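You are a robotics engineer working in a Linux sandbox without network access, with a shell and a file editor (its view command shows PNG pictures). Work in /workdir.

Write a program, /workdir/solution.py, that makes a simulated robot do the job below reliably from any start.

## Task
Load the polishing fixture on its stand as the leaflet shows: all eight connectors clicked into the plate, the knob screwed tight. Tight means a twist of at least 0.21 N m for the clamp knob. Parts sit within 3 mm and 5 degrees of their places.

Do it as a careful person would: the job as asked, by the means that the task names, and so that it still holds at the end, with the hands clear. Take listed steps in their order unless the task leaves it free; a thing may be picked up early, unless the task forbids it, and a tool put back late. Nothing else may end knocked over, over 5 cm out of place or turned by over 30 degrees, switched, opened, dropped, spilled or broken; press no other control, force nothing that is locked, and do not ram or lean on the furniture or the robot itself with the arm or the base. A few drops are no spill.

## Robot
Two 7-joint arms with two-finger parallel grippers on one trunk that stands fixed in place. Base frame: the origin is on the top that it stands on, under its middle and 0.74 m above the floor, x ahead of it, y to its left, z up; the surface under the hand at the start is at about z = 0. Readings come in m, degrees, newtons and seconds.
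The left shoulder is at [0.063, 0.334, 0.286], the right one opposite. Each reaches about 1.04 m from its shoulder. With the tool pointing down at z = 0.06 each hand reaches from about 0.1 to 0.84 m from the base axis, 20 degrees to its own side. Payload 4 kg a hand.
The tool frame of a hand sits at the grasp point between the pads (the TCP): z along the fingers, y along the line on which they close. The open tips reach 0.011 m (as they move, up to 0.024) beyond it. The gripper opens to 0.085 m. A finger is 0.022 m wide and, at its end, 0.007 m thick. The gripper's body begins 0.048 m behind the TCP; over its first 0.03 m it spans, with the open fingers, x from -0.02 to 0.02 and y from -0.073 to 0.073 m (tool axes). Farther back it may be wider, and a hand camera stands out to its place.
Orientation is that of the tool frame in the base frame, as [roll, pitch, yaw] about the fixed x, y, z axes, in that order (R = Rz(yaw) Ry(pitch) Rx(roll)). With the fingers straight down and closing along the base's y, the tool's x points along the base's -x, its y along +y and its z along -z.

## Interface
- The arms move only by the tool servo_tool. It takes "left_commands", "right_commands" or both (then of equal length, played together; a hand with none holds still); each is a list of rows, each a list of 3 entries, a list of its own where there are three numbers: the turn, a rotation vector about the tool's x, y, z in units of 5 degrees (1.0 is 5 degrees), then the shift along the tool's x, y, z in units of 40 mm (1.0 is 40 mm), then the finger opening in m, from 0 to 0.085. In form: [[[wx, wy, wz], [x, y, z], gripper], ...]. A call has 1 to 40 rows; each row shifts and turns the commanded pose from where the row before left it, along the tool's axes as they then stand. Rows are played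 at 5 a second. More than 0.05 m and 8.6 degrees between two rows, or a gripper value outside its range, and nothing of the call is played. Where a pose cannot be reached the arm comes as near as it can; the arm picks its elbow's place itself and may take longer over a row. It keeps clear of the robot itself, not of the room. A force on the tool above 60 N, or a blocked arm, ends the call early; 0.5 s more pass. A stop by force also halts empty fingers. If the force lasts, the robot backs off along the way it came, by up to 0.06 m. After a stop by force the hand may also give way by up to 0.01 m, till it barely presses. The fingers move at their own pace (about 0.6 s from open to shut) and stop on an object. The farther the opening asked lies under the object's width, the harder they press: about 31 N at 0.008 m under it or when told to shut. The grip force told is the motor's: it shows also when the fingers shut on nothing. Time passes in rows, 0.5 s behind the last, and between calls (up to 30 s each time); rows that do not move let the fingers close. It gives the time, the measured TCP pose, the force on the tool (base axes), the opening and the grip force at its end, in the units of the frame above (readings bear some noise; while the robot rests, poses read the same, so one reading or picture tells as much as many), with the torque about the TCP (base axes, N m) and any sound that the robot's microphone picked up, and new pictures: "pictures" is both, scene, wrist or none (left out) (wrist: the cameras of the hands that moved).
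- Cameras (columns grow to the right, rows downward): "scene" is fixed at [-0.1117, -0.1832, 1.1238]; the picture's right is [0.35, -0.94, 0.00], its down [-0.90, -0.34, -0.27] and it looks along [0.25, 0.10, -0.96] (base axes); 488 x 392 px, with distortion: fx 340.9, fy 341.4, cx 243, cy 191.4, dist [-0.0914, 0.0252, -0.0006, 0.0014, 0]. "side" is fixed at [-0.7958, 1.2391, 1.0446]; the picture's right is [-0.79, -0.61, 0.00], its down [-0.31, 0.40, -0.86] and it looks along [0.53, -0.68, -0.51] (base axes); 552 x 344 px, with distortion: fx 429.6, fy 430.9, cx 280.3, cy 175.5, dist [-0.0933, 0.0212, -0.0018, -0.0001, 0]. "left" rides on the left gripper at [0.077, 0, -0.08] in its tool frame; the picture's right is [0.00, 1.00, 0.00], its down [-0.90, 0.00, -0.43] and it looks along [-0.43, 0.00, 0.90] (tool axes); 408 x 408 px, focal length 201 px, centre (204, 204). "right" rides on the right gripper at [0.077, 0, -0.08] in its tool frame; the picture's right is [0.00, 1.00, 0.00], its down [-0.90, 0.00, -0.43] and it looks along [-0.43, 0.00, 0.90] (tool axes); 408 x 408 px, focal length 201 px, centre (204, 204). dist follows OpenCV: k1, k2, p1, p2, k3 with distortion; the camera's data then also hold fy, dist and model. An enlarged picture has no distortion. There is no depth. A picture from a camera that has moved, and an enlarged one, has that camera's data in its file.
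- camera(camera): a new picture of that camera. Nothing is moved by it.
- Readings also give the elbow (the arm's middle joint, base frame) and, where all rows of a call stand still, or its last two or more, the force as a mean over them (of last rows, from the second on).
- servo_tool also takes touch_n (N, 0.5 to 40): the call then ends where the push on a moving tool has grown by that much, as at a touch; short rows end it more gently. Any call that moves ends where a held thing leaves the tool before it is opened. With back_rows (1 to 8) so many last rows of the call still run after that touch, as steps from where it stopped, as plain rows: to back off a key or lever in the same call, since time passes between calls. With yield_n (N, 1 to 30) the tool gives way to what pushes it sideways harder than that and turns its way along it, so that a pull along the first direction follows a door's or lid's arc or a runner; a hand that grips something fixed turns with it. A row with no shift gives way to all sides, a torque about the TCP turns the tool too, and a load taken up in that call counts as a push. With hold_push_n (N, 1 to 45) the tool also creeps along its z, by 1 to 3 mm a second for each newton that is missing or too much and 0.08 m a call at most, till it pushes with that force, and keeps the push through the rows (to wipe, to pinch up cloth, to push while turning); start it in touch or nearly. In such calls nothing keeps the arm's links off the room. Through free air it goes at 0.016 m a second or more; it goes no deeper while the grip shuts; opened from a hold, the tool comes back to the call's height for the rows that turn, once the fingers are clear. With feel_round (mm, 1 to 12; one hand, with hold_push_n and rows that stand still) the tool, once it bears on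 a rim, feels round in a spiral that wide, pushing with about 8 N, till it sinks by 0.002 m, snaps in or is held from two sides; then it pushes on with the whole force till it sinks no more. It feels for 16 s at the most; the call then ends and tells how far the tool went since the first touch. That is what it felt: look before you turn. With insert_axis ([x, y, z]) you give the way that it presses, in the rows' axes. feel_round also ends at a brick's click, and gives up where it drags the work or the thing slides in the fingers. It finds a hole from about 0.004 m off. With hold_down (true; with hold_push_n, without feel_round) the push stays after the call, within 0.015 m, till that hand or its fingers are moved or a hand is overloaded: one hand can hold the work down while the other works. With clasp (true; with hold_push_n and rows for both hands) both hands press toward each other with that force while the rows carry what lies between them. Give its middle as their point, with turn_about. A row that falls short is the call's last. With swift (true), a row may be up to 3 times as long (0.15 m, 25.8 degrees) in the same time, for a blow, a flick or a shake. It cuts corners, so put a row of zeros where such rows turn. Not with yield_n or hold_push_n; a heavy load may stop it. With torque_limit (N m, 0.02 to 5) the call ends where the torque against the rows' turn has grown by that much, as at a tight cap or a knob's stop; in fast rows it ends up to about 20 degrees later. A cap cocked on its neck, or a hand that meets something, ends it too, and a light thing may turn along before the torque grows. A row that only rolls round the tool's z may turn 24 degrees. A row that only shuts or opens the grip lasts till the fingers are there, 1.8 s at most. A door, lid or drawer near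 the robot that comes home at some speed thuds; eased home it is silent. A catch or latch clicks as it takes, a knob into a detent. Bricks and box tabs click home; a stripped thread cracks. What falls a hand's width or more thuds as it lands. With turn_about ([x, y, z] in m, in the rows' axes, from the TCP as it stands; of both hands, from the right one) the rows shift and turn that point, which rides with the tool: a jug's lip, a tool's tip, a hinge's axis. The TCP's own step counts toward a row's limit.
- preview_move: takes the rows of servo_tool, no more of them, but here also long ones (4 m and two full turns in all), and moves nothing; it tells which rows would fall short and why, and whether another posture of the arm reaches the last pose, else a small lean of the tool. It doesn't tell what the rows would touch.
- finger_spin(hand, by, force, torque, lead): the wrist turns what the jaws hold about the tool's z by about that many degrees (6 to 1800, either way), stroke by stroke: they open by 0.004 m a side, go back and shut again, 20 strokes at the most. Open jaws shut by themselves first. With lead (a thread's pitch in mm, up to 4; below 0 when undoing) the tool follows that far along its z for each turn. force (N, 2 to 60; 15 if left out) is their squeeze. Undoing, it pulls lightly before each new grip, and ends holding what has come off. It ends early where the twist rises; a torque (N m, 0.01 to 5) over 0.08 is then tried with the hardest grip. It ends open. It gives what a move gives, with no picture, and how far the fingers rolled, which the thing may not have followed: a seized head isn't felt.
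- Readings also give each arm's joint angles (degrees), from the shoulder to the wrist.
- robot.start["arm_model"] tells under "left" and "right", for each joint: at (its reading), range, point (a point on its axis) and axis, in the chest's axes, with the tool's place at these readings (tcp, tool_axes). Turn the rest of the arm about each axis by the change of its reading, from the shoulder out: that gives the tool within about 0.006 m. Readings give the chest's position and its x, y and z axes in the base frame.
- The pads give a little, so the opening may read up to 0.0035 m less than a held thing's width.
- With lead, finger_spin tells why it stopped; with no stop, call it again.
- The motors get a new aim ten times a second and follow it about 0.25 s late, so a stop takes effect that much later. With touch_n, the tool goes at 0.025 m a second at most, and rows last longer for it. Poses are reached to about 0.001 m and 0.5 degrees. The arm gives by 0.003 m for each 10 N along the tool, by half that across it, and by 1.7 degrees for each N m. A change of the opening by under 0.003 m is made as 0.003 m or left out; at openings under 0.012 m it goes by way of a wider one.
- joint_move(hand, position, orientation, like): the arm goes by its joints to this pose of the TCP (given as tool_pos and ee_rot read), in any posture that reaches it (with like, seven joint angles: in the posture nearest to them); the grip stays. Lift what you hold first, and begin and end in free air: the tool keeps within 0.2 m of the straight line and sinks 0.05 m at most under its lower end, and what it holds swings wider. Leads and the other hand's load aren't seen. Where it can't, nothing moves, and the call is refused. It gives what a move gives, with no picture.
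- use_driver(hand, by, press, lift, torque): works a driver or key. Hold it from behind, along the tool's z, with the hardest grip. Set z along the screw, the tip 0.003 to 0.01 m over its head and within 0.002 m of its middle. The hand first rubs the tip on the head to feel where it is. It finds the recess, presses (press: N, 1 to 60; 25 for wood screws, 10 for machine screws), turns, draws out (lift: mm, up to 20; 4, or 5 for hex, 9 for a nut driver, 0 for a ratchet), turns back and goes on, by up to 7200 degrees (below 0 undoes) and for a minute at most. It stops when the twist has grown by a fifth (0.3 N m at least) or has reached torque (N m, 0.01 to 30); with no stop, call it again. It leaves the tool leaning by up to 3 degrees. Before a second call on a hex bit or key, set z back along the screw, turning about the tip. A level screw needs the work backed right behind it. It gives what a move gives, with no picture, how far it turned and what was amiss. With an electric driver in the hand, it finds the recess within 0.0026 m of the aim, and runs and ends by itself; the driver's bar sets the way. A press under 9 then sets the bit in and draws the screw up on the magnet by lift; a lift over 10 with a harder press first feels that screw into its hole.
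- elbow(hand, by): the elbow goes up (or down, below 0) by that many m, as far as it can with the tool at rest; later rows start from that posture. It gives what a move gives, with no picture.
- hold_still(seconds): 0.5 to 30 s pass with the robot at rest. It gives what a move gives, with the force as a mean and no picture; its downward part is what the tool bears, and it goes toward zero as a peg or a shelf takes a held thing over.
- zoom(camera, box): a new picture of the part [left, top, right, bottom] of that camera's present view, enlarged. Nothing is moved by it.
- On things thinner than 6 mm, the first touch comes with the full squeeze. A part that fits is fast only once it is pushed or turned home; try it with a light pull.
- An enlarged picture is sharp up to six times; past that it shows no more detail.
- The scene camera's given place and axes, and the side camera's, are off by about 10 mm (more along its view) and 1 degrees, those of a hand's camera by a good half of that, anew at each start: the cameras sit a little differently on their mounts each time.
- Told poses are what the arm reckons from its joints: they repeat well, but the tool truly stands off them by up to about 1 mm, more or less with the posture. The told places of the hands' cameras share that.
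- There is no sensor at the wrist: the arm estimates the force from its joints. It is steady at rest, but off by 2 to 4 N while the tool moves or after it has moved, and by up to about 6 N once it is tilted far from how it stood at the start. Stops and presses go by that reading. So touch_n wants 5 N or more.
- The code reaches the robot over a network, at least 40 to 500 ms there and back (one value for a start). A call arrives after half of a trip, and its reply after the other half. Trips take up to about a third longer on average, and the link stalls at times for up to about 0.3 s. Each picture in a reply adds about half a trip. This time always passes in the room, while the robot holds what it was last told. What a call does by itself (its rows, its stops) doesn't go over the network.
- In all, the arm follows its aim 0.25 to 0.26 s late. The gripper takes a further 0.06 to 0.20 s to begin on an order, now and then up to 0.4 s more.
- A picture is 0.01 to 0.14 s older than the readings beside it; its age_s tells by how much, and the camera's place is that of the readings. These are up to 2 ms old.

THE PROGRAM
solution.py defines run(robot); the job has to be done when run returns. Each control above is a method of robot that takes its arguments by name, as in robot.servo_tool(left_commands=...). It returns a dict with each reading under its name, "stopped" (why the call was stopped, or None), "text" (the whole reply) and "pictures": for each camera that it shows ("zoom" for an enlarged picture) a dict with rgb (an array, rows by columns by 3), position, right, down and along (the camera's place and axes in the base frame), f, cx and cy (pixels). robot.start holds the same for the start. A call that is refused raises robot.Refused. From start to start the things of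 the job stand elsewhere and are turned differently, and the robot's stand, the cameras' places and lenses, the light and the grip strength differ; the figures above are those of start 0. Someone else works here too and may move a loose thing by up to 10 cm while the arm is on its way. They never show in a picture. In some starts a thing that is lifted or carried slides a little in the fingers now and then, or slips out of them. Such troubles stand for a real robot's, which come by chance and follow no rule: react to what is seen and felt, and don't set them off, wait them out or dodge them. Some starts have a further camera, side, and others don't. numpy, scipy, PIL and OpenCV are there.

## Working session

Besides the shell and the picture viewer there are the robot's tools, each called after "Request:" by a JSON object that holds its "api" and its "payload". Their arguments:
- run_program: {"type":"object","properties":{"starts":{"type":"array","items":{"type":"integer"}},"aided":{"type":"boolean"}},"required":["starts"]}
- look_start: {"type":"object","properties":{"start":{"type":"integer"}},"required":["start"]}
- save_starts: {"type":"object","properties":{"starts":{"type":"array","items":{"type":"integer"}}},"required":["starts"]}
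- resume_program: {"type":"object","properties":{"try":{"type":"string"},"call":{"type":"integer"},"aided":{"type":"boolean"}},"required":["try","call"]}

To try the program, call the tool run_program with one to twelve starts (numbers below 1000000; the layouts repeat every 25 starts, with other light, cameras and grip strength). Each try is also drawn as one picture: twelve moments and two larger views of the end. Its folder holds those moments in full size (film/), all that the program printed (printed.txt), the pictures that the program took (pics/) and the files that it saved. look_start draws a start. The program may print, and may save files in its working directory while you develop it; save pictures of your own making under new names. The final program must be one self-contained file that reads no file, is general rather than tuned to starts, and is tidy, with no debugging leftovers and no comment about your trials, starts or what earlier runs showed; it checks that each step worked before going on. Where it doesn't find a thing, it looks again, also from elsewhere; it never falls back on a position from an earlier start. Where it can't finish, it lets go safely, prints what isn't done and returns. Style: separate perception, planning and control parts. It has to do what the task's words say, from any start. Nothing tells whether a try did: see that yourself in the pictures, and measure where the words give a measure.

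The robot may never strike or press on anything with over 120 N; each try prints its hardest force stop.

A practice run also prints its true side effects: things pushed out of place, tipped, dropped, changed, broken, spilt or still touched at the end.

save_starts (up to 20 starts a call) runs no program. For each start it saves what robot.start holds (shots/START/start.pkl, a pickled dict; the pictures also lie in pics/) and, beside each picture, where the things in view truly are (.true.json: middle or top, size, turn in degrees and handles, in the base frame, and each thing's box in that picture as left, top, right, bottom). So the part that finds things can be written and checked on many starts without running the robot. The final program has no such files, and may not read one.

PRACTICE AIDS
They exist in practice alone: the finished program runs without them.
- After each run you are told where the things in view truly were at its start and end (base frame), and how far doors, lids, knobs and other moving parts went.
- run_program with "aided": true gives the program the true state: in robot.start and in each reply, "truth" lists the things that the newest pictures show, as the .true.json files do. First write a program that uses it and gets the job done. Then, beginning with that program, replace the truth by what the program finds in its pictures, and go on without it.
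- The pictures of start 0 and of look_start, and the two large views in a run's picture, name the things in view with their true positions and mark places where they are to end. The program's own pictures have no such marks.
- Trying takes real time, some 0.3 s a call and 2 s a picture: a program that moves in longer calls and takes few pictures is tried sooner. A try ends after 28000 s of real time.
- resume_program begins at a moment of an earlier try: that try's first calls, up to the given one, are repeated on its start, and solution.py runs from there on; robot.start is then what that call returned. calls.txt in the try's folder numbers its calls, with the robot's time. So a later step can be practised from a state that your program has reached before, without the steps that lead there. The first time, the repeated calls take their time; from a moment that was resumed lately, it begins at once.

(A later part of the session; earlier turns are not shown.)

```bash
cd /workdir; cat src/d2_conn.py src/e_world.py
```

```text
CONNECTOR_BODY = np.vstack([box_corners((-2.6, -2.1, 0), (2.6, 2.1, 1)), box_corners((-3.8, -3.3, 24), (3.8, 3.3, 25)),
                            box_corners((-4.5, -3.5, 1.9), (4.5, 3.5, 24.3)), box_corners((-4, -4, 1.9), (4, 4, 24.3))])
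CONNECTOR_BOOT = np.vstack([ring_points(4.0, 26), ring_points(3.9, 34), ring_points(1.8, 55)])


def connector_outline(view, pose):
    """The silhouette of a connector's body and boot tip as this view sees it."""
    eye = apply(inverse(pose), view.eye) / MM

    def pixels(points):
        return view.project(apply(pose, points * MM)).astype(np.float32)

    rows = []
    for piece, other in ((CONNECTOR_BODY, CONNECTOR_BOOT), (CONNECTOR_BOOT, CONNECTOR_BODY)):
        corners, cover = piece[cv2.convexHull(pixels(piece), returnPoints=False)[:, 0]], cv2.convexHull(pixels(other))
        for start, end in zip(corners, np.roll(corners, 1, axis=0)):
            count = round(np.linalg.norm(end - start) / (1.8 if abs(end[2] - start[2]) > 5 else 0.7))
            if count and (piece is CONNECTOR_BODY or start[2] == end[2] == 55):
                normal, inset = unit(np.cross(end - start, eye - start)), (end - start) / count / 2
                edge = line_edge(start + inset, end - inset, normal * np.sign(normal @ (start - piece.mean(axis=0))), count)
                rows += [row for row, pixel in zip(edge, pixels(edge[:, :3])) if cv2.pointPolygonTest(cover, tuple(map(float, pixel)), True) < -2]
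    return Outline(*rows)


def shows_connector(view, pose):
    """Whether the view is blue along a connector at this pose; None if it can't see there."""
    pixels = view.project(apply(pose, np.outer(np.linspace(14, 42, 15), UP) * MM))
    pixels = pixels[view.shows(pixels)]
    return bool(sample(view.is_blue(), pixels[None]).mean() > 0.4) if len(pixels) > 5 else None


def bluest_spot(view, near, reach):
    """The point of the table, within reach of a pose, that looks bluest in the view."""
    steps = np.arange(-reach, reach, 1.5 * MM)
    points = np.stack(np.broadcast_arrays(near[0, 3] + steps, near[1, 3] + steps[:, None], 0.0), axis=-1)
    pixels = view.project(points)
    blue = cv2.GaussianBlur(sample(view.is_blue(), pixels) * view.shows(pixels), None, 6)
    return points[np.unravel_index(blue.argmax(), blue.shape)]


def fit_silhouette(views, near):
    """Fit a connector that lies anyhow near a point to how far the blue in each view reaches in every direction."""
    bearings, corners = ring_points(1.0, 0, 24)[:, :2].T, np.vstack([CONNECTOR_BODY[8:], CONNECTOR_BOOT]) * MM
    blues = [np.argwhere(ndimage.binary_opening(view.is_blue() * view.free, iterations=2))[:, ::-1] for view in views]
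    if min(map(len, blues)) < 100:
        return Fit(frame(near), 0.0, 0.0)
    reaches = [np.max(pixels @ bearings, axis=0) + 0.5 for pixels in blues]

    def posed(values):
        return upright(*near + values[:3] * MM, values[3]) @ frame(turn=turning((0, -values[4], 0))) @ frame(-20 * MM * UP)

    def compare(values):
        """By how many mm the connector would reach too far, and where that can be seen."""
        misses, shown = [], []
        for view, reach in zip(views, reaches):
            pixels = view.project(apply(posed(values), corners))
            misses += [(np.max(pixels @ bearings, axis=0) - reach) / view.pixels_per_mm(near)]
            shown += [view.shows(pixels[np.argmax(pixels @ bearings, axis=0)])]
        return np.concatenate(misses), np.concatenate(shown)

    def weighed(values):
        misses, shown = compare(values)
        return misses * np.where(shown | (misses < 0), 1, 0.05)

    fits = []
    for yaw, lean in [(0, 0), (45, 0), *itertools.product(range(0, 360, 60), [90])]:
        values = np.array([0, 0, 10, yaw, lean])
        for scale in (5, 0.4):
            values = least_squares(weighed, values, loss="cauchy", f_scale=scale, max_nfev=30).x
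        misses, shown = compare(values)
        fits.append(Fit(posed(values), np.mean(shown / (1 + (misses / 0.8) ** 4)), shown.mean()))
    best = max(fits, key=lambda fit: fit.score)
    return replace(best, pose=shifted(best.pose, max(-apply(best.pose, corners)[:, 2].min(), 0) * UP))


def slid_poses(tool, pose, step):
    """The poses of a held part after it has slid sideways and down (mm) and swung between the pads, and those three amounts."""
    pads = frame(apply(tool, (0, 0, 0.018)), np.column_stack([np.cross(UP, tool[:3, 1]), tool[:3, 1], -UP]))
    ranges = np.arange(-6, 6.1, step), np.arange(-8, 16.1, step), np.arange(-10, 10.1, step) * 3
    slides = np.stack(np.meshgrid(*ranges), axis=-1).reshape(-1, 3)
    moves = np.tile(np.eye(4), (len(slides), 1, 1))
    moves[:, :3, :3], moves[:, [0, 2], 3] = rotations(np.eye(3)[1], slides[:, 2]), slides[:, :2] * MM
    return pads @ moves @ np.linalg.inv(pads) @ pose, slides


def fit_between_pads(view, outline, pose, reach, twist, has_slid):
    """One view hardly tells a part's depth, so its height and its swing are kept unless it has slid."""
    scale = view.pixels_per_mm(pose[:3, 3])
    windows = np.maximum(np.array([reach, 0.6 * reach, 0.7, 0.4, 0.3]) * scale, 2)
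    axes = np.column_stack([unit(np.cross(UP, view.tool[:3, 1])), view.tool[:3, 1], UP])
    return fit_outline([view], outline, pose, (1.5, 0.8, 1.5 * has_slid, 1.0, 3 * has_slid, twist), windows, axes, max(0.7, 0.2 * scale))


def connector_support(view, poses):
    """For each pose, how well the blue between the fingers begins and ends where that connector would.

    Its body fills three lines side by side, which a connector in the background doesn't. The top face of its boot
    is left out, because it may shine grey.
    """
    eye, step = apply(inverse(view.tool), view.eye), 0.05
    bearings = np.arange(15, 75, step)
    middle = np.outer(eye[2] + eye[0] / np.tan(np.radians(bearings)), UP)
    pixels = view.project(apply(view.tool, [middle + (0, y * MM, 0) for y in (0, -3.3, 3.3)]))
    blue = sample(view.is_blue(), pixels)
    slope = ndimage.gaussian_filter1d(np.log(sample(view.image, pixels) + 15), 2, axis=1, order=1)
    edge = np.tanh(np.linalg.norm(slope, axis=2) / 0.06)
    edge = 0.4 * edge + 0.6 * ndimage.maximum_filter1d(edge, 15)
    local = inverse(view.tool) @ poses
    corners = np.vstack([CONNECTOR_BODY, CONNECTOR_BOOT[::4]]) * MM
    x, z = (local[:, axis, :3] @ corners.T + local[:, axis, 3:] - eye[axis] for axis in (0, 2))
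    spans = np.clip((np.degrees(np.arctan2(-x, z)) - bearings[0]) / step, 15, len(bearings) - 16).astype(int)
    foot, face, tip = spans.min(axis=1), spans[:, -4:].min(axis=1) - 8, spans.max(axis=1)
    total, wide = np.cumsum(blue[0]), blue.min(axis=0)
    share = (total[face] - total[foot]) / np.maximum(face - foot, 20)
    return 4 * share + edge.max(axis=0)[foot] + edge[0, tip] + 0.7 * (wide[foot + 14] - wide[foot - 14]) - 0.4 * blue[0, tip + 14]


STEADY, AT_KNOWN_HEIGHT, ANY_SLIDE = (1.5, 0, 0), (3, 0, 9), (6, 16, 30)


def fit_held_connector(view, pose, leeway):
    """leeway limits how far it may have slid sideways, slid down and swung. Seen end on, it doesn't show that.

    One that is held across the fingers isn't measured.
    """
    if view.tool[:3, 2] @ pose[:3, 2] > -0.66:
        return Fit(pose, 0.0, 0.0)
    poses, slides = slid_poses(view.tool, pose, 0.5)
    unlikely = 0.15 * np.linalg.norm(slides / (1.5, 6, 10), axis=1)
    unlikely += 0.6 * (leeway is ANY_SLIDE) * np.any(np.abs(slides) > STEADY, axis=1)
    unlikely[np.any(np.abs(slides) > leeway, axis=1)] = np.inf
    end_on = unit(view.eye - pose[:3, 3]) @ pose[:3, 2] > np.cos(np.radians(12))
    start = pose if end_on else poses[np.argmax(connector_support(view, poses) - unlikely)]
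    view = copy.copy(view)
    view.free = np.ones_like(view.free)
    for side in (-1, 1):
        view.hide(apply(view.tool, [(x * MM, side * (view.gap / 2 + out * MM), finger_reach(view.gap) - back * MM)
                                    for x, back in ((-11, 36), (11, 36), (11, 2), (6, -0.5), (-11, 0)) for out in (-0.7, 7)]))
    return fit_between_pads(view, connector_outline(view, start), start, 1.2, 0.5, False)


def at_height(eye, pose, height):
    """The pose moved along the line of sight, which leaves it looking the same, until it has this height."""
    sight = pose[:3, 3] - eye
    return shifted(pose, sight * (height - pose[2, 3]) / sight[2])


def has_slid(before, after):
    """Whether two measures of a held part differ by more than their scatter."""
    return np.linalg.norm(after[:3, 3] - before[:3, 3]) > 1.6 * MM or np.linalg.norm(after[:3, 2] - before[:3, 2]) > np.radians(2.8)


def fit_held(view, kind, pose, leeway=ANY_SLIDE):
    """Fit a part that was last seen at this pose in the fingers."""
    if kind is CONNECTOR:
        return fit_held_connector(view, pose, leeway)
    outline = KNOB_CAP_OUTLINE if kind is KNOB else kind.outline
    steady, slid = (fit_between_pads(view, outline, pose, 2.5, 2, free) for free in (False, True))
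    if slid.score < 0.7:
        poses = slid_poses(view.tool, pose, 2)[0]
        support = edge_support(view, view.brightness(), outline, poses, max(1.5, 1.2 * view.pixels_per_mm(pose[:3, 3])))
        others = [fit_between_pads(view, outline, poses[k], 2.5, 2, True) for k in np.argsort(-support)[:8]]
        slid = max([slid, *others], key=lambda fit: fit.score + 0.1 * (fit is slid))
    return slid if has_slid(pose, slid.pose) and (slid.score > steady.score + 0.05 or has_slid(pose, steady.pose)) else steady


@dataclass(eq=False)
class Thing:
    """A part and its place, in the base frame or in that of what carries it: another part or a hand.

    A part that has never been seen has no place.
    """
    kind: Kind
    place: np.ndarray
    carrier: object = None

    @property
    def pose(self):
        return self.place if self.carrier is None else self.carrier.pose @ self.place

    def put(self, pose, carrier=None):
        self.place, self.carrier = pose if carrier is None else inverse(carrier.pose) @ pose, carrier


@dataclass
class World:
    """What is known of the bench: the things whose places are known, and those that are still to be found."""
    things: list = field(default_factory=list)
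    lost: list = field(default_factory=list)
    mat: np.ndarray = None
    partition: np.ndarray = None

    def all(self, kind):
        return [thing for thing in self.things if thing.kind is kind]

    def one(self, kind):
        return next(iter(self.all(kind)), None)

    def on(self, carrier):
        return [thing for thing in self.things if thing.carrier is carrier]

    def missing(self):
        """The kind of something that is still to be found, or None."""
        return self.lost[0].kind if self.lost else LEAFLET if self.partition is None else None

    def lose(self, thing):
        self.things.remove(thing)
        self.lost.append(thing)

    def find(self, thing, pose, carrier=None):
        thing.put(pose, carrier)
        self.lost.remove(thing)
        self.things.append(thing)
```

```bash
cd /workdir; cat src/f_arm.py; cat exp.py; cat debug.py
```

```text
# ======================================================================================================
# Planning
# ======================================================================================================

TWISTS = np.array([0, -20, 20, -45, 45, -70, 70, -100, 100])
JOINT_SPEED = 20.0
JOINT_STIFFNESS, DRIVE_STIFFNESS = 970.0, 3100.0
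FAR = 0.03


class Kinematics:
    """An arm's joints, built from the model that the robot tells; it stands straight up with all joints at zero."""

    def __init__(self, model, chest):
        self.limits = np.array(model["range"], float)
        self.axes, self.points = unit(np.array(model["axis"], float)), apply(chest, model["point"])
        self.home = chest @ frame(model["tcp"], Rotation.from_matrix(np.transpose(model["tool_axes"])).as_matrix())
        self.axes = self.axes @ chest[:3, :3].T
        (self.home,), (self.points,), (self.axes,) = self.forward(-np.array([model["at"]]))
        self.shoulder = self.points[1]
        self.upper, self.fore = np.diff(self.points[[1, 3, 5], 2])
        self.hand = np.linalg.norm(self.home[:3, 3] - self.points[5])

    def forward(self, joints, count=7):
        """The tool's poses and the joints' points and axes, with the first count joints turned."""
        turn, shift = np.tile(np.eye(3), (len(joints), 1, 1)), np.zeros((len(joints), 3))
        points, axes = np.zeros((2, len(joints), 7, 3))
        for k in range(7):
            points[:, k], axes[:, k] = turn @ self.points[k] + shift, turn @ self.axes[k]
            if k < count:
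                turn = turn @ rotations(self.axes[k], joints[:, k])
                shift = points[:, k] - turn @ self.points[k]
        tools = np.tile(np.eye(4), (len(joints), 1, 1))
        tools[:, :3, :3], tools[:, :3, 3] = turn @ self.home[:3, :3], turn @ self.home[:3, 3] + shift
        return tools, points, axes

    def solve(self, tools, twists):
        """The joint angles that reach the tools' poses with the third joint at twists; nan where there are none."""
        wrists = tools[:, :3, 3] - self.hand * tools[:, :3, 2]
        x, y, z = (wrists - self.shoulder).T
        sign = np.sign(self.axes[:, 2])
        bend = np.arccos(np.clip((x * x + y * y + z * z - self.upper ** 2 - self.fore ** 2) / (2 * self.upper * self.fore), -1, 0.995))
        swing = np.radians(twists) * sign[2]
        ahead, aside = self.fore * np.sin(bend) * (np.cos(swing), np.sin(swing))
        level = np.sqrt(np.maximum(x * x + y * y - aside ** 2, 1e-6))
        joints = np.zeros((len(tools), 7))
        joints[:, :4] = np.degrees([sign[0] * (np.arctan2(y, x) - np.arctan2(aside, level)),
                                    np.arctan2(level, z) - np.arctan2(ahead, self.upper + self.fore * np.cos(bend)),
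                                    np.radians(twists), bend]).T
        for _ in range(3):
            _, points, axes = self.forward(joints, 4)
            slopes = np.cross(axes[:, [0, 1, 3]], points[:, 5:6] - points[:, [0, 1, 3]])
            step = np.linalg.solve(slopes @ slopes.transpose(0, 2, 1) + 1e-6 * np.eye(3), slopes @ (wrists - points[:, 5])[..., None])
            joints[:, [0, 1, 3]] += np.clip(np.degrees(step[..., 0]), -15, 15)
        straight, points, _ = self.forward(joints, 4)
        rest = self.home[:3, :3] @ straight[:, :3, :3].transpose(0, 2, 1) @ tools[:, :3, :3] @ self.home[:3, :3].T
        joints[:, 4:] = np.degrees([sign[4] * np.arctan2(rest[:, 1, 2], rest[:, 0, 2]), np.arccos(np.clip(rest[:, 2, 2], -1, 1)),
                                    sign[6] * np.arctan2(rest[:, 2, 1], -rest[:, 2, 0])]).T
        joints[np.linalg.norm(wrists - points[:, 5], axis=1) > MM] = np.nan
        return joints

    def postures(self, tools):
        """For each pose, the joint angles of each twist with the wrist bent either way."""
        joints = self.solve(np.repeat(tools, len(TWISTS), axis=0), np.tile(TWISTS, len(tools))).reshape(len(tools), -1, 7)
        flipped = joints * (1, 1, 1, 1, 1, -1, 1) + (0, 0, 0, 0, 180, 0, 180)
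        return (np.concatenate([joints, flipped], axis=1) + 180) % 360 - 180

    def compliance(self, joints):
        """The matrix that takes a force of the tool to the way by which the arm gives: its large joints and its drive are springs."""
        (tool,), (points,), (axes,) = self.forward(joints[None])
        levers = np.cross(axes[:4], tool[:3, 3] - points[:4])
        return levers.T @ levers / JOINT_STIFFNESS + np.eye(3) / DRIVE_STIFFNESS

    def strain(self, joints):
        """What a posture costs for being near a joint's end or a straight wrist or elbow; inf if it is too near."""
        room = np.minimum(joints - self.limits[:, 0], self.limits[:, 1] - joints) / (6, 6, 6, 2.5, 6, 4, 8)
        room = np.concatenate([room, np.abs(joints[..., [3, 5]]) / (18, 11)], axis=-1)
        cost = 6 * np.sum(np.clip(1.5 - room / 2, 0, 1) ** 2, axis=-1) + np.abs(joints[..., 2]) / 45
        return np.where(np.all(room > 1, axis=-1), cost, np.inf)


def balls(points, radius):
    """Obstacles are balls: rows of x, y, z and radius. These are given in millimetres."""
    points = np.reshape(points, (-1, 3))
    return np.column_stack([points, np.broadcast_to(radius, len(points))]) * MM


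def rod_balls(start, end, radius):
    return balls(np.linspace(start, end, int(np.linalg.norm(np.subtract(end, start)) / (0.7 * np.min(radius))) + 2), radius)


def sheet_balls(corner, one, other, radius):
    """A parallelogram from its corner along two sides."""
    steps = [np.linspace(0, 1, int(np.linalg.norm(side) / (1.4 * radius)) + 2) for side in (one, other)]
    return balls([np.add(corner, np.multiply(a, one) + np.multiply(b, other)) for a, b in itertools.product(*steps)], radius)


def disc_balls(radius, height, size):
    rings = np.linspace(0, radius - 0.75 * size, int(radius / size / 1.3) + 1)
    return balls([ring * heading(angle) + height * UP for ring in rings
                  for angle in np.linspace(0, 360, int(5 * ring / size) + 1, endpoint=False)], size)


def moved_balls(pose, group):
    return np.column_stack([apply(pose, group[:, :3]), group[:, 3]])


def leaflet_balls():
    side, back = np.array([205.0, 0, 0]), np.array([0, 90.0, 0])
    foot, top = np.add(LEAFLET_FOOT, (0, 6, -3)), np.add(LEAFLET_TOP, (0, 4, -5))
    cheeks = [rod_balls(sign * side + foot + share * (top - foot), sign * side + back + share * (top - back), 13)[::2]
              for sign in (-1, 1) for share in np.linspace(0, 0.9, 12)]
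    return np.vstack([sheet_balls(foot - side, 2 * side, top - foot, 13), sheet_balls(back - 0.9 * side, 1.8 * side, top - back - 20 * UP, 28), *cheeks])


BODIES = {
    STAND: np.vstack([sheet_balls((-73, -48, -2), (146, 0, 0), (0, 96, 0), 12), disc_balls(39, 23, 10), balls([(-26, 0, 35), (26, 0, 35)], 6)]),
    HOLDER: np.vstack([sheet_balls((-79, -16, 0), (158, 0, 0), (0, 32, 0), 9), balls(SLOT_SPOTS + 8 * UP, 11)]),
    PLATE: np.vstack([disc_balls(65, 5, 8), balls((0, 0, 18), 14), rod_balls((0, 0, 30), (0, 0, 78), 6.5), rod_balls((0, 0, 84), (0, 0, 91), 4.7)]),
    GUIDE: np.vstack([disc_balls(62, -1, 7), balls([(0, 0, 10), (0, 0, 14)], 16)]),
    LARGE_RING: disc_balls(28, 6, 9),
    SMALL_RING: disc_balls(21, 6, 9),
    KNOB: balls((0, 0, 5), 17),
    CONNECTOR: np.vstack([rod_balls((0, 0, 4), (0, 0, 21), 5.8), rod_balls((0, 0, 27), (0, 0, 40), 4), rod_balls((0, 0, 44), (0, 0, 53), 2.8)]),
    LEAFLET: leaflet_balls(),
}
PARTITION = sheet_balls((-900, 25, 0), (1800, 0, 0), (0, 0, 320), 45)
MAST = np.vstack([disc_balls(52, 25, 25), sheet_balls((-95, -10, 80), (130, 0, 0), (0, 20, 0), 28),
                  rod_balls((-10, 0, 100), (-160, 0, 710), 26), rod_balls((-160, 0, 710), (-140, 0, 850), 30), balls((-130, 0, 880), 90)])
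HAND_BODY = np.array([box((-40, 40), (-40, 40), (-130, -78)), box((0, 70), (-22, 22), (-120, -86)), box((55, 108), (-24, 24), (-118, -70)),
                      box((0, 86), (-56, 56), (-175, -128)), box((-55, 0), (-30, 30), (-122, -80))])
LINK_RADII = np.array([0.055, 0.052, 0.048])
SELF_MARGIN = 6 * MM


def link_ends(tools, points):
    """The ends of upper arm, forearm and wrist."""
    return np.concatenate([points[:, [1, 3, 5]], (tools[:, :3, 3] - 0.135 * tools[:, :3, 2])[:, None]], axis=1)


def hand_room(tools, gap, obstacles):
    """For each pose, the distance from the hand to the nearest obstacle, up to FAR. Each pose may have its own."""
    boxes = np.vstack([finger_boxes(gap), HAND_BODY])
    local = (obstacles[..., :3] - tools[:, None, :3, 3]) @ tools[:, :3, :3]
    radii = np.broadcast_to(obstacles[..., 3], local.shape[:2])
    outside = np.maximum(boxes[:, 0].min(axis=0) - local, local - boxes[:, 1].max(axis=0)).max(axis=-1)
    near = np.nonzero(outside < radii + FAR)
    points, least = local[near].astype(np.float32), np.inf
    for low, high in boxes.astype(np.float32):
        least = np.minimum(least, np.sum(np.square(points - np.clip(points, low, high)), axis=-1))
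    room = np.full(len(tools), FAR)
    np.minimum.at(room, near[0], np.sqrt(least) - radii[near])
    return room


def hand_height(tools, gap):
    """For each pose, the height of the hand's lowest corner."""
    boxes = np.vstack([finger_boxes(gap), HAND_BODY])
    return tools[:, 2, 3] + np.min(tools[:, 2, :3] @ boxes.mean(axis=1).T - np.abs(tools[:, 2, :3]) @ (boxes[:, 1] - boxes[:, 0]).T / 2, axis=1)


def rod_room(starts, ends, obstacles):
    """For each rod, the distance from its axis to the nearest obstacle."""
    lengths = np.linalg.norm(ends - starts, axis=1, keepdims=True)
    ways, centres = (ends - starts) / lengths, obstacles[:, :3]
    along = ways @ centres.T - np.sum(ways * starts, axis=1, keepdims=True)
    square = np.sum(centres ** 2, axis=1) - 2 * starts @ centres.T + np.sum(starts ** 2, axis=1, keepdims=True)
    nearest = np.clip(along, 0, lengths)
    return np.min(np.sqrt(np.abs(square - 2 * along * nearest + nearest ** 2)) - obstacles[:, 3], axis=1, initial=1.0)


def load_room(poses, kind, obstacles, floor):
    """For each pose of a carried part, its distance to the nearest obstacle or the floor, up to FAR."""
    local = (obstacles[:, :3] - poses[:, None, :3, 3]) @ poses[:, :3, :3]
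    half = kind.size[2] * MM / 2
    aside = np.maximum(np.hypot(local[..., 0], local[..., 1]) - kind.radius, 0)
    room = np.hypot(aside, np.maximum(np.abs(local[..., 2] - half) - half, 0)) - obstacles[:, 3]
    lowest = poses[:, 2, 3] + np.minimum(2 * half * poses[:, 2, 2], 0) - kind.radius * np.hypot(poses[:, 2, 0], poses[:, 2, 1])
    return np.minimum(room.min(axis=1, initial=FAR), lowest - floor)


def column_balls(kinematics):
    return rod_balls(kinematics.points[0] * (1, 1, 0) / MM, kinematics.shoulder / MM, 52)


def box_balls(low, high, cell=28 * MM):
    counts = np.ceil((high - low) / cell)
    size = (high - low) / counts
    return balls((low + size * (np.array(list(np.ndindex(*counts.astype(int)))) + 0.5)) / MM, np.linalg.norm(size) / 2 / MM)


def arm_balls(kinematics, joints, gap):
    """An arm as an obstacle to the other one, with the margin that the robot itself keeps between them."""
    tools, points, _ = kinematics.forward(np.array([joints]))
    ends = link_ends(tools, points)[0] / MM
    hand = np.vstack([box_balls(*corners) for corners in (*finger_boxes(gap), *HAND_BODY)])
    links = [rod_balls(start, end, radius / MM + 4) for start, end, radius in zip(ends, ends[1:], LINK_RADII)]
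    return np.vstack([column_balls(kinematics), moved_balls(tools[0], hand), *links]) + (0, 0, 0, SELF_MARGIN)


class Space:
    """The room that one arm has among obstacles."""

    def __init__(self, kinematics, obstacles, floor=0.0):
        self.kinematics, self.floor = kinematics, floor
        self.others = obstacles[obstacles[:, 2] + obstacles[:, 3] > 0.1]
        self.obstacles = np.vstack([obstacles, column_balls(kinematics)])

    def links_room(self, joints, gap):
        """The room of the links, among the obstacles and to the arm's own hand."""
        tools, points, _ = self.kinematics.forward(joints)
        ends = link_ends(tools, points)
        tall = np.vstack([self.others, column_balls(self.kinematics)])
        rooms = [rod_room(ends[:, k], ends[:, k + 1], tall if k else self.others) - LINK_RADII[k] for k in range(3)]
        upper_arm = np.linspace(ends[:, 0], ends[:, 1], 7, axis=1)
        upper_arm = np.concatenate([upper_arm, np.full((len(joints), 7, 1), LINK_RADII[0])], axis=2)
        return np.min([*rooms, hand_room(tools, gap, upper_arm), ends[..., 2].min(axis=1) - 0.06], axis=0)

    def room(self, joints, gap, load=None):
        """The room of the whole arm; load is the kind of a carried part and its pose in the tool frame."""
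        tools = self.kinematics.forward(joints)[0]
        low, high = tools[:, :3, 3].min(axis=0) - 0.3, tools[:, :3, 3].max(axis=0) + 0.3
        near = self.obstacles[np.all((self.obstacles[:, :3] > low) & (self.obstacles[:, :3] < high), axis=1)]
        rooms = [self.links_room(joints, gap), hand_room(tools, gap, near), hand_height(tools, gap) - self.floor]
        if load:
            rooms.append(load_room(tools @ load[1], load[0], near, self.floor))
        return np.min(rooms, axis=0)

    def approaches(self, tools, backs, gap):
        """Postures from which the hand can come straight to the tools' poses, starting these shifts back.

        Gives their costs, inf where it can't, and the joint angles at the start: one row of them for each pose.
        """
        def drawn_back(share):
            poses = tools.copy()
            poses[:, :3, 3] += share * backs
            return poses

        levels = np.array([self.kinematics.postures(drawn_back(share)) for share in (0, 0.5, 1)])
        cost = self.kinematics.strain(levels).max(axis=0)
        cost[~(np.abs(np.diff(levels, axis=0)).max(axis=(0, 3)) < 40)] = np.inf
        heights = hand_height(tools, gap)
        cost[heights < self.floor - MM] = np.inf
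        for index in np.flatnonzero(np.isfinite(cost).any(axis=1)):
            near = np.linalg.norm(self.obstacles[:, :2] - tools[index, :2, 3], axis=1) - self.obstacles[:, 3] < 0.25
            near &= self.obstacles[:, 2] + self.obstacles[:, 3] > heights[index]
            column = np.array([shifted(tools[index], share * backs[index]) for share in (0, 0.06, 0.14, 0.26, 0.45, 0.7, 1)])
            cost[index] += crowding(hand_room(column, gap, self.obstacles[near]).min(), 1.5 * MM, 8 * MM)
        open_ones = np.nonzero(np.isfinite(cost))
        for level in levels[[0, 2]]:
            for chunk in np.array_split(np.arange(len(open_ones[0])), len(open_ones[0]) // 500 + 1):
                where = open_ones[0][chunk], open_ones[1][chunk]
                cost[where] += crowding(self.links_room(level[where], gap), 8 * MM, FAR) / 2
        return cost, np.nan_to_num(levels[2])


def crowding(room, least, ample):
    """What it costs to have only this much room."""
    return np.where(room < least, np.inf, 12 * np.clip((ample - room) / (ample - least), 0, 1) ** 2)


def travel_time(starts, ends):
    return np.abs(ends - starts).max(axis=-1) / JOINT_SPEED

MOST_TRIES = 7
def _truth(robot, near):
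    r = robot._r.camera(camera="scene")
    c = [t for t in r.get("truth", []) if "connector" in t["name"] and "holder" not in t["name"] and (t["tilt"] > 3 or not (.034 < t["centre"][2] < .038 or .059 < t["centre"][2] < .063))]
    _say("TRUTH", [(t["centre"], t["yaw"], t["tilt"]) for t in c])
def _run(robot):
    job = Job(robot); job.lookout.survey(); W = job.world; P = job.planner; H = job.handler
    rng = np.random.default_rng(int(round(W.one(PLATE).pose[0, 3] * 1e3)) + 7); done = []; place = H.place
    def dropping(arm, stance):
        part = H.held
        if part.kind is CONNECTOR and part not in done:
            done.append(part)
            if rng.random() < .6:
                stops = [arm.joints] + (P.path(arm, stance.joints) or [arm.joints])
                u = rng.random() * (len(stops) - 1); k = int(u)
                for q in stops[1:k + 1]: arm.jump(q)
                if k + 1 < len(stops): arm.jump(stops[k] + (u - k) * (stops[k + 1] - stops[k]))
                way = unit((stance.target.pose - part.pose)[:3, 3] * (1, 1, 0))
                arm.opening = 0.02
                _say("DROP", part.pose[:3, 3] / MM)
                arm.move(shifted(arm.aim, way * .045), step=.016)
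                arm.set_fingers(0.0); _truth(robot, part.pose)
                H.check_grip(arm)
        place(arm, stance)
    H.place = dropping
    for step in leaflet_steps(W)[:3]:
        while True:
            try: job.work_through(step); break
            except Failure as e:
                print("EXP", e); parts, seats = step.open_ends()
                bad = [p for p in parts if p.carrier is None] or parts
                _truth(robot, None); W.lost.clear(); step.parts.remove(bad[0]); step.seats.remove(seats[0])
                if H.held: H.put_down(job.pilot.busy)
    job.stand_down()


# ---- practice only ----
import pickle, traceback, time
np.set_printoptions(precision=2, suppress=True, linewidth=200)
_F = open("debug.txt", "w"); _LOG = []; _N = dict(calls=0, t=0.0, pics=0); _print = print
def _say(*a): _print(f"[{_N['calls']} t{_N['t']:.0f}]", *a, file=_F); _F.flush()
def print(*a): _say("PRINT", *a); _print(*a)
def _d(P): return f"{P[:3,3]/MM} y{yaw_of(P):.1f} l{turn_vector(P[:3,:3]@turning((0,0,-yaw_of(P))))[:2]}"
class _Robot:
    def __init__(s, r): s._r = r; s.start = r.start; s.Refused = r.Refused
    def __getattr__(s, name):
        def call(**k):
            _N["calls"] += 1
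            try: r = getattr(s._r, name)(**k)
            except s.Refused as e: _say("REFUSED", name, e, np.round(k.get("like", 0)), np.round(np.multiply(k.get("position", 0), 1e3))); raise
            _N["t"] = r.get("t", _N["t"])
            side = k.get("hand") or next((x[:-9] for x in k if x.endswith("_commands")), None)
            if name == "preview_move":
                if "fall short" in r["text"]: _say("preview", r["text"][:400])
            elif side:
                extra = [l for l in r["text"].split("\n") if not l.startswith(("left_", "right_", "chest", "t:", "right joints allow", "left joints allow"))]
                opt = {a: b for a, b in k.items() if a not in ("hand", "position", "orientation", "like", "pictures", "insert_axis") and not a.endswith("_commands")}
                e = f" dq{np.abs(np.array(r[side+'_joint angles'])-k['like']).max():.0f} q{np.array(r[side+'_joint angles']).round()}" if name == "joint_move" else ""
                _say(f"  {name[:5]} {side[0]} {opt or ''} {np.array(r[side+'_tool_pos'])*1e3} F{np.array(r[side+'_force'])} g{r[side+'_finger_gap']*1e3:.1f}{e}", (r["stopped"] or "").split("; the commanded")[0].replace("the force on the tool changed by as much as was asked", "TOUCH").split("hand): ")[-1], [l for l in extra if not l.startswith("stopped in row")] or "", f"T{r[side+'_torque']}" if name == "finger_spin" else "")
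            return r
        return call
def _wrap(owner, name, after=None, before=None):
    f = owner[name] if isinstance(owner, dict) else getattr(owner, name)
    def g(*a, **k):
        if before: before(*a, **k)
        r = f(*a, **k)
        if after: after(r, *a, **k)
        return r
    if isinstance(owner, dict): owner[name] = g
    else: setattr(owner, name, g)
def _view(v, cam, pic):
    _N["pics"] += 1; v.n = _N["pics"]
    _LOG.append(dict(n=v.n, call=_N["calls"], cam=cam.name, pose=v.pose, tool=v.tool, gap=v.gap, fits=[],
                     pic={k: x for k, x in pic.items() if k != "rgb"}, jpg=cv2.imencode(".png", pic["rgb"][..., ::-1])[1].tobytes()))
_wrap(Camera, "view", _view)
def _fit(tag):
    def after(f, view, kind, pose, *a, **k):
        _LOG[view.n - 1]["fits"].append((tag, kind.name, pose, f.pose, f.score))
        if tag == "held": _say(f"  held#{view.n} {kind.name} d{(inverse(view.tool)@f.pose)[:3,3]/MM-(inverse(view.tool)@pose)[:3,3]/MM} r{turn_vector(view.tool[:3,:3].T@f.pose[:3,:3]@pose[:3,:3].T@view.tool[:3,:3])} s{f.score:.2f}/{f.seen:.2f} at {f.pose[:3,3]/MM}")
        elif tag == "askew": _say(f"  askew#{view.n} {kind.name} {_d(f.pose)} s{f.score:.2f}/{f.seen:.2f}")
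        elif view.focal[0] > 205 and view.distortion is None or f.score < .5: _say(f"  fit#{view.n} {kind.name} {f.pose[:3,3]/MM} d{(f.pose[:3,3]-pose[:3,3])/MM} y{yaw_of(f.pose):.1f} s{f.score:.2f}/{f.seen:.2f}")
    return after
_wrap(globals(), "fit_on_table", _fit("table")); _wrap(globals(), "fit_held", _fit("held"))
_wrap(globals(), "fit_askew", _fit("askew"))
_wrap(globals(), "find_mount", lambda r, *a: _say("mount", round(r[1], 2), (r[0][:3, 3] - SIGHT_LINE[:3, 3]) / MM))
_wrap(globals(), "find_drift", lambda r, *a: _say("drift", round(r[1], 2)))
_wrap(Lookout, "survey", lambda r, s: _say("WORLD", [(t.kind.name, t.pose[:2, 3].round(3).tolist(), round(yaw_of(t.pose))) for t in s.world.things], "LOST", [t.kind.name for t in s.world.lost]))
def _save(): pickle.dump(_LOG, open("log.pkl", "wb"))
_wrap(Handler, "pick", before=lambda s, arm, st: _say("PICK", st.target.kind.name, arm.side, f"y{st.grasp.yaw} t{st.grasp.tilt} c{st.cost:.0f}", st.target.pose[:3, 3] / MM))
_wrap(Handler, "place", before=lambda s, arm, st: _say("PLACE", st.target.kind.name, arm.side, f"y{st.grasp.yaw} t{st.grasp.tilt} c{st.cost:.0f}", st.target.pose[:3, 3] / MM, "" if st.target.carrier else "STAGE"))
_work = Job.work
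def _work2(s):
    try: _work(s)
    except (Setback, Failure): raise
    except Exception: print(traceback.format_exc()); raise
Job.work = _work2
_run = run
def run(robot):
    try: _run(_Robot(robot))
    except Exception: print(traceback.format_exc())
    finally: _save(); _print("end", _N)
_wrap(globals(), "fit_silhouette", lambda f, vs, near: _say(f"  silh#{vs[0].n},{vs[1].n} mid{apply(f.pose,(0,0,.0275))/MM} lean{lean_of(f.pose):.0f} dir{np.degrees(np.arctan2(f.pose[1,2],f.pose[0,2])):.0f} s{f.score:.2f}/{f.seen:.2f}"))
```

```bash
cd /workdir; grep -h REFUSED runs/029_*/debug.txt runs/030_*/debug.txt | sed 's/^\[[0-9]* t[0-9]*\] //' | cut -c1-150 | sed 's/\[.*//' | sort | uniq -c; for d in runs/029_* runs/030_*; do echo $d $(grep -c REFUSED $d/debug.txt) $(grep -c "joint " $d/debug.txt); done; grep -B1 REFUSED runs/029_*/debug.txt | grep -v PRINT | cut -c1-330 | sed 's/REFUSED joint_move[^[]*/REF /' | head -70
```

```text
     32 REFUSED joint_move it found no way there; nothing moved 
runs/029_start17 3 44
runs/029_start18 6 51
runs/029_start19 6 54
runs/029_start27 3 53
runs/029_start28 0 37
runs/029_start30 0 144
runs/029_start31 3 37
runs/029_start32 0 56
runs/029_start34 0 53
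runs/029_start39 0 63
runs/029_start41 0 54
runs/029_start50 0 40
runs/030_start0 1 59
runs/030_start1 2 74
runs/030_start10 0 110
runs/030_start14 0 149
runs/030_start4 8 85
runs/030_start5 0 58
runs/029_start17/debug.txt-[249 t419]   joint r  [120.8 205.2 164.6] F[0.1 2.1 0.5] g9.0 dq3 q[ 65.  29.  -4. 112. -62.  29. 122.]   
runs/029_start17/debug.txt:[250 t419] REF [  71.   18.  -20.  113. -153.  -53.   73.] [161.  31. 187.]
--
runs/029_start17/debug.txt-[250 t419] PLACE connector right y180 t0 c2 [160.85  30.73  33.75] 
runs/029_start17/debug.txt:[251 t419] REF [  55.   22.  -26.  113. -103.  -20.   92.] [257. 208. 234.]
--
runs/029_start17/debug.txt-[251 t419] PLACE connector right y180 t0 c1 [160.85  30.73  33.75] 
runs/029_start17/debug.txt:[252 t419] REF [  87.   17.    0.  113. -161.  -51.   81.] [161.  31. 187.]
--
runs/029_start18/debug.txt-[175 t257] PICK connector left y0 t-15 c6 [ 179.02 -305.23    8.26]
runs/029_start18/debug.txt:[176 t257] REF [  57.   49.  -45.   70. -143.  -60.  -12.] [ 180. -305.  187.]
--
runs/029_start18/debug.txt-[176 t257] PICK connector left y0 t-15 c7 [ 179.02 -305.23    8.26]
runs/029_start18/debug.txt:[177 t257] REF [  50.   59.  -70.   70. -120.  -71.  -24.] [ 180. -305.  187.]
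--
runs/029_start18/debug.txt-[180 t269]   joint l  [ 204.2 -388.6  251.2] F[-1.6 -1.  -0.4] g16.8 dq1 q[ 74.  50.  -1.  43. -10.  69. -74.]   
runs/029_start18/debug.txt:[181 t269] REF [ 79.  53.   0.  45.  -0.  82. -80.] [ 179. -305.  186.]
--
runs/029_start18/debug.txt-[181 t269] PICK connector left y270 t0 c11 [ 179.02 -305.23    8.26]
runs/029_start18/debug.txt:[182 t269] REF [ 73.  54. -20.  45.  16.  83. -87.] [ 179. -305.  186.]
--
runs/029_start18/debug.txt-[182 t269] PICK connector left y270 t0 c12 [ 179.02 -305.23    8.26]
runs/029_start18/debug.txt:[183 t269] REF [ 86.  53.  20.  46. -16.  83. -72.] [ 179. -305.  186.]
--
runs/029_start18/debug.txt-[184 t272]   joint l  [ 195.3 -330.4  204.2] F[-2.  -0.8  0.2] g16.8 dq2 q[ 69.  53. -21.  45.  13.  78. -83.]   
runs/029_start18/debug.txt:[185 t272] REF [ 66.  59. -45.  44.  37.  87. -96.] [ 179. -305.  186.]
--
runs/029_start19/debug.txt-[155 t260]   joint r  [273.3 134.4 220.4] F[-0.5  0.6  0.9] g8.8 dq1 q[ 87.  17.  36. 121. 112. -25. -38.]   
runs/029_start19/debug.txt:[156 t260] REF [ 62.  17. -20. 114.  27.  50. -98.] [210.  18. 187.]
--
runs/029_start19/debug.txt-[156 t260] PLACE connector right y180 t0 c1 [210.98 -18.86  33.6 ] 
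runs/029_start19/debug.txt:[157 t260] REF [  40.   17.  -45.  120.   35.   51. -105.] [210. -19. 187.]
--
runs/029_start19/debug.txt-[157 t260] PLACE connector right y180 t0 c1 [210.21  17.87  33.6 ] 
runs/029_start19/debug.txt:[158 t260] REF [ 78.  16.   0. 115.  20.  47. -90.] [209.  18. 187.]
--
runs/029_start19/debug.txt-[158 t260] PLACE connector right y180 t0 c2 [210.21  17.87  33.6 ] 
runs/029_start19/debug.txt:[159 t260] REF [ 95.  16.  20. 116.  13.  46. -83.] [209.  18. 187.]
--
runs/029_start19/debug.txt-[159 t260] PLACE connector right y180 t0 c2 [210.98 -18.86  33.6 ] 
runs/029_start19/debug.txt:[160 t260] REF [  25.   27.  -70.  119.   47.   61. -119.] [210. -19. 187.]
--
runs/029_start19/debug.txt-[160 t260] PLACE connector right y180 t0 c2 [210.21  17.87  33.6 ] 
runs/029_start19/debug.txt:[161 t260] REF [114.  19.  45. 116.   1.  45. -70.] [209.  18. 187.]
--
runs/029_start27/debug.txt-[172 t212]   joint l  [ 424.1 -426.4  220.4] F[-0.4 -1.8 -0.2] g8.6 dq3 q[ 57.  52.  -6.  60. -19.  24.  65.]   
runs/029_start27/debug.txt:[173 t212] REF [ 65.  59. -24.  44. -75. -40.  56.] [ 481. -502.  398.]
--
runs/029_start27/debug.txt-[173 t212] PLACE connector left y180 t0 c11 [ 232.33 -288.55   33.53] 
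runs/029_start27/debug.txt:[174 t212] REF [ 67.  57. -13.  44. -85. -38.  58.] [ 515. -478.  398.]
--
runs/029_start27/debug.txt-[174 t212] PLACE connector left y180 t0 c13 [ 232.33 -288.55   33.53] 
runs/029_start27/debug.txt:[175 t212] REF [ 64.  61. -38.  43. -62. -43.  54.] [ 443. -527.  411.]
--
runs/029_start31/debug.txt-[230 t249]   joint r  [199.6 140.6 264.3] F[-1.9  0.   0.2] g8.7 dq1 q[ 25.  13. -38. 122. -55.  19. 112.]   
runs/029_start31/debug.txt:[231 t249] REF [  63.   18.  -20.  114. -153.  -51.   80.] [211.  18. 187.]
--
runs/029_start31/debug.txt-[231 t249] PLACE connector right y180 t0 c1 [210.93  18.05  33.45] 
runs/029_start31/debug.txt:[232 t249] REF [  44.   22.  -45.  113. -142.  -56.   69.] [211.  18. 188.]
--
runs/029_start31/debug.txt-[232 t249] PLACE connector right y180 t0 c1 [210.93  18.05  33.45] 
runs/029_start31/debug.txt:[233 t249] REF [  78.   16.    0.  114. -160.  -48.   88.] [211.  18. 188.]
```

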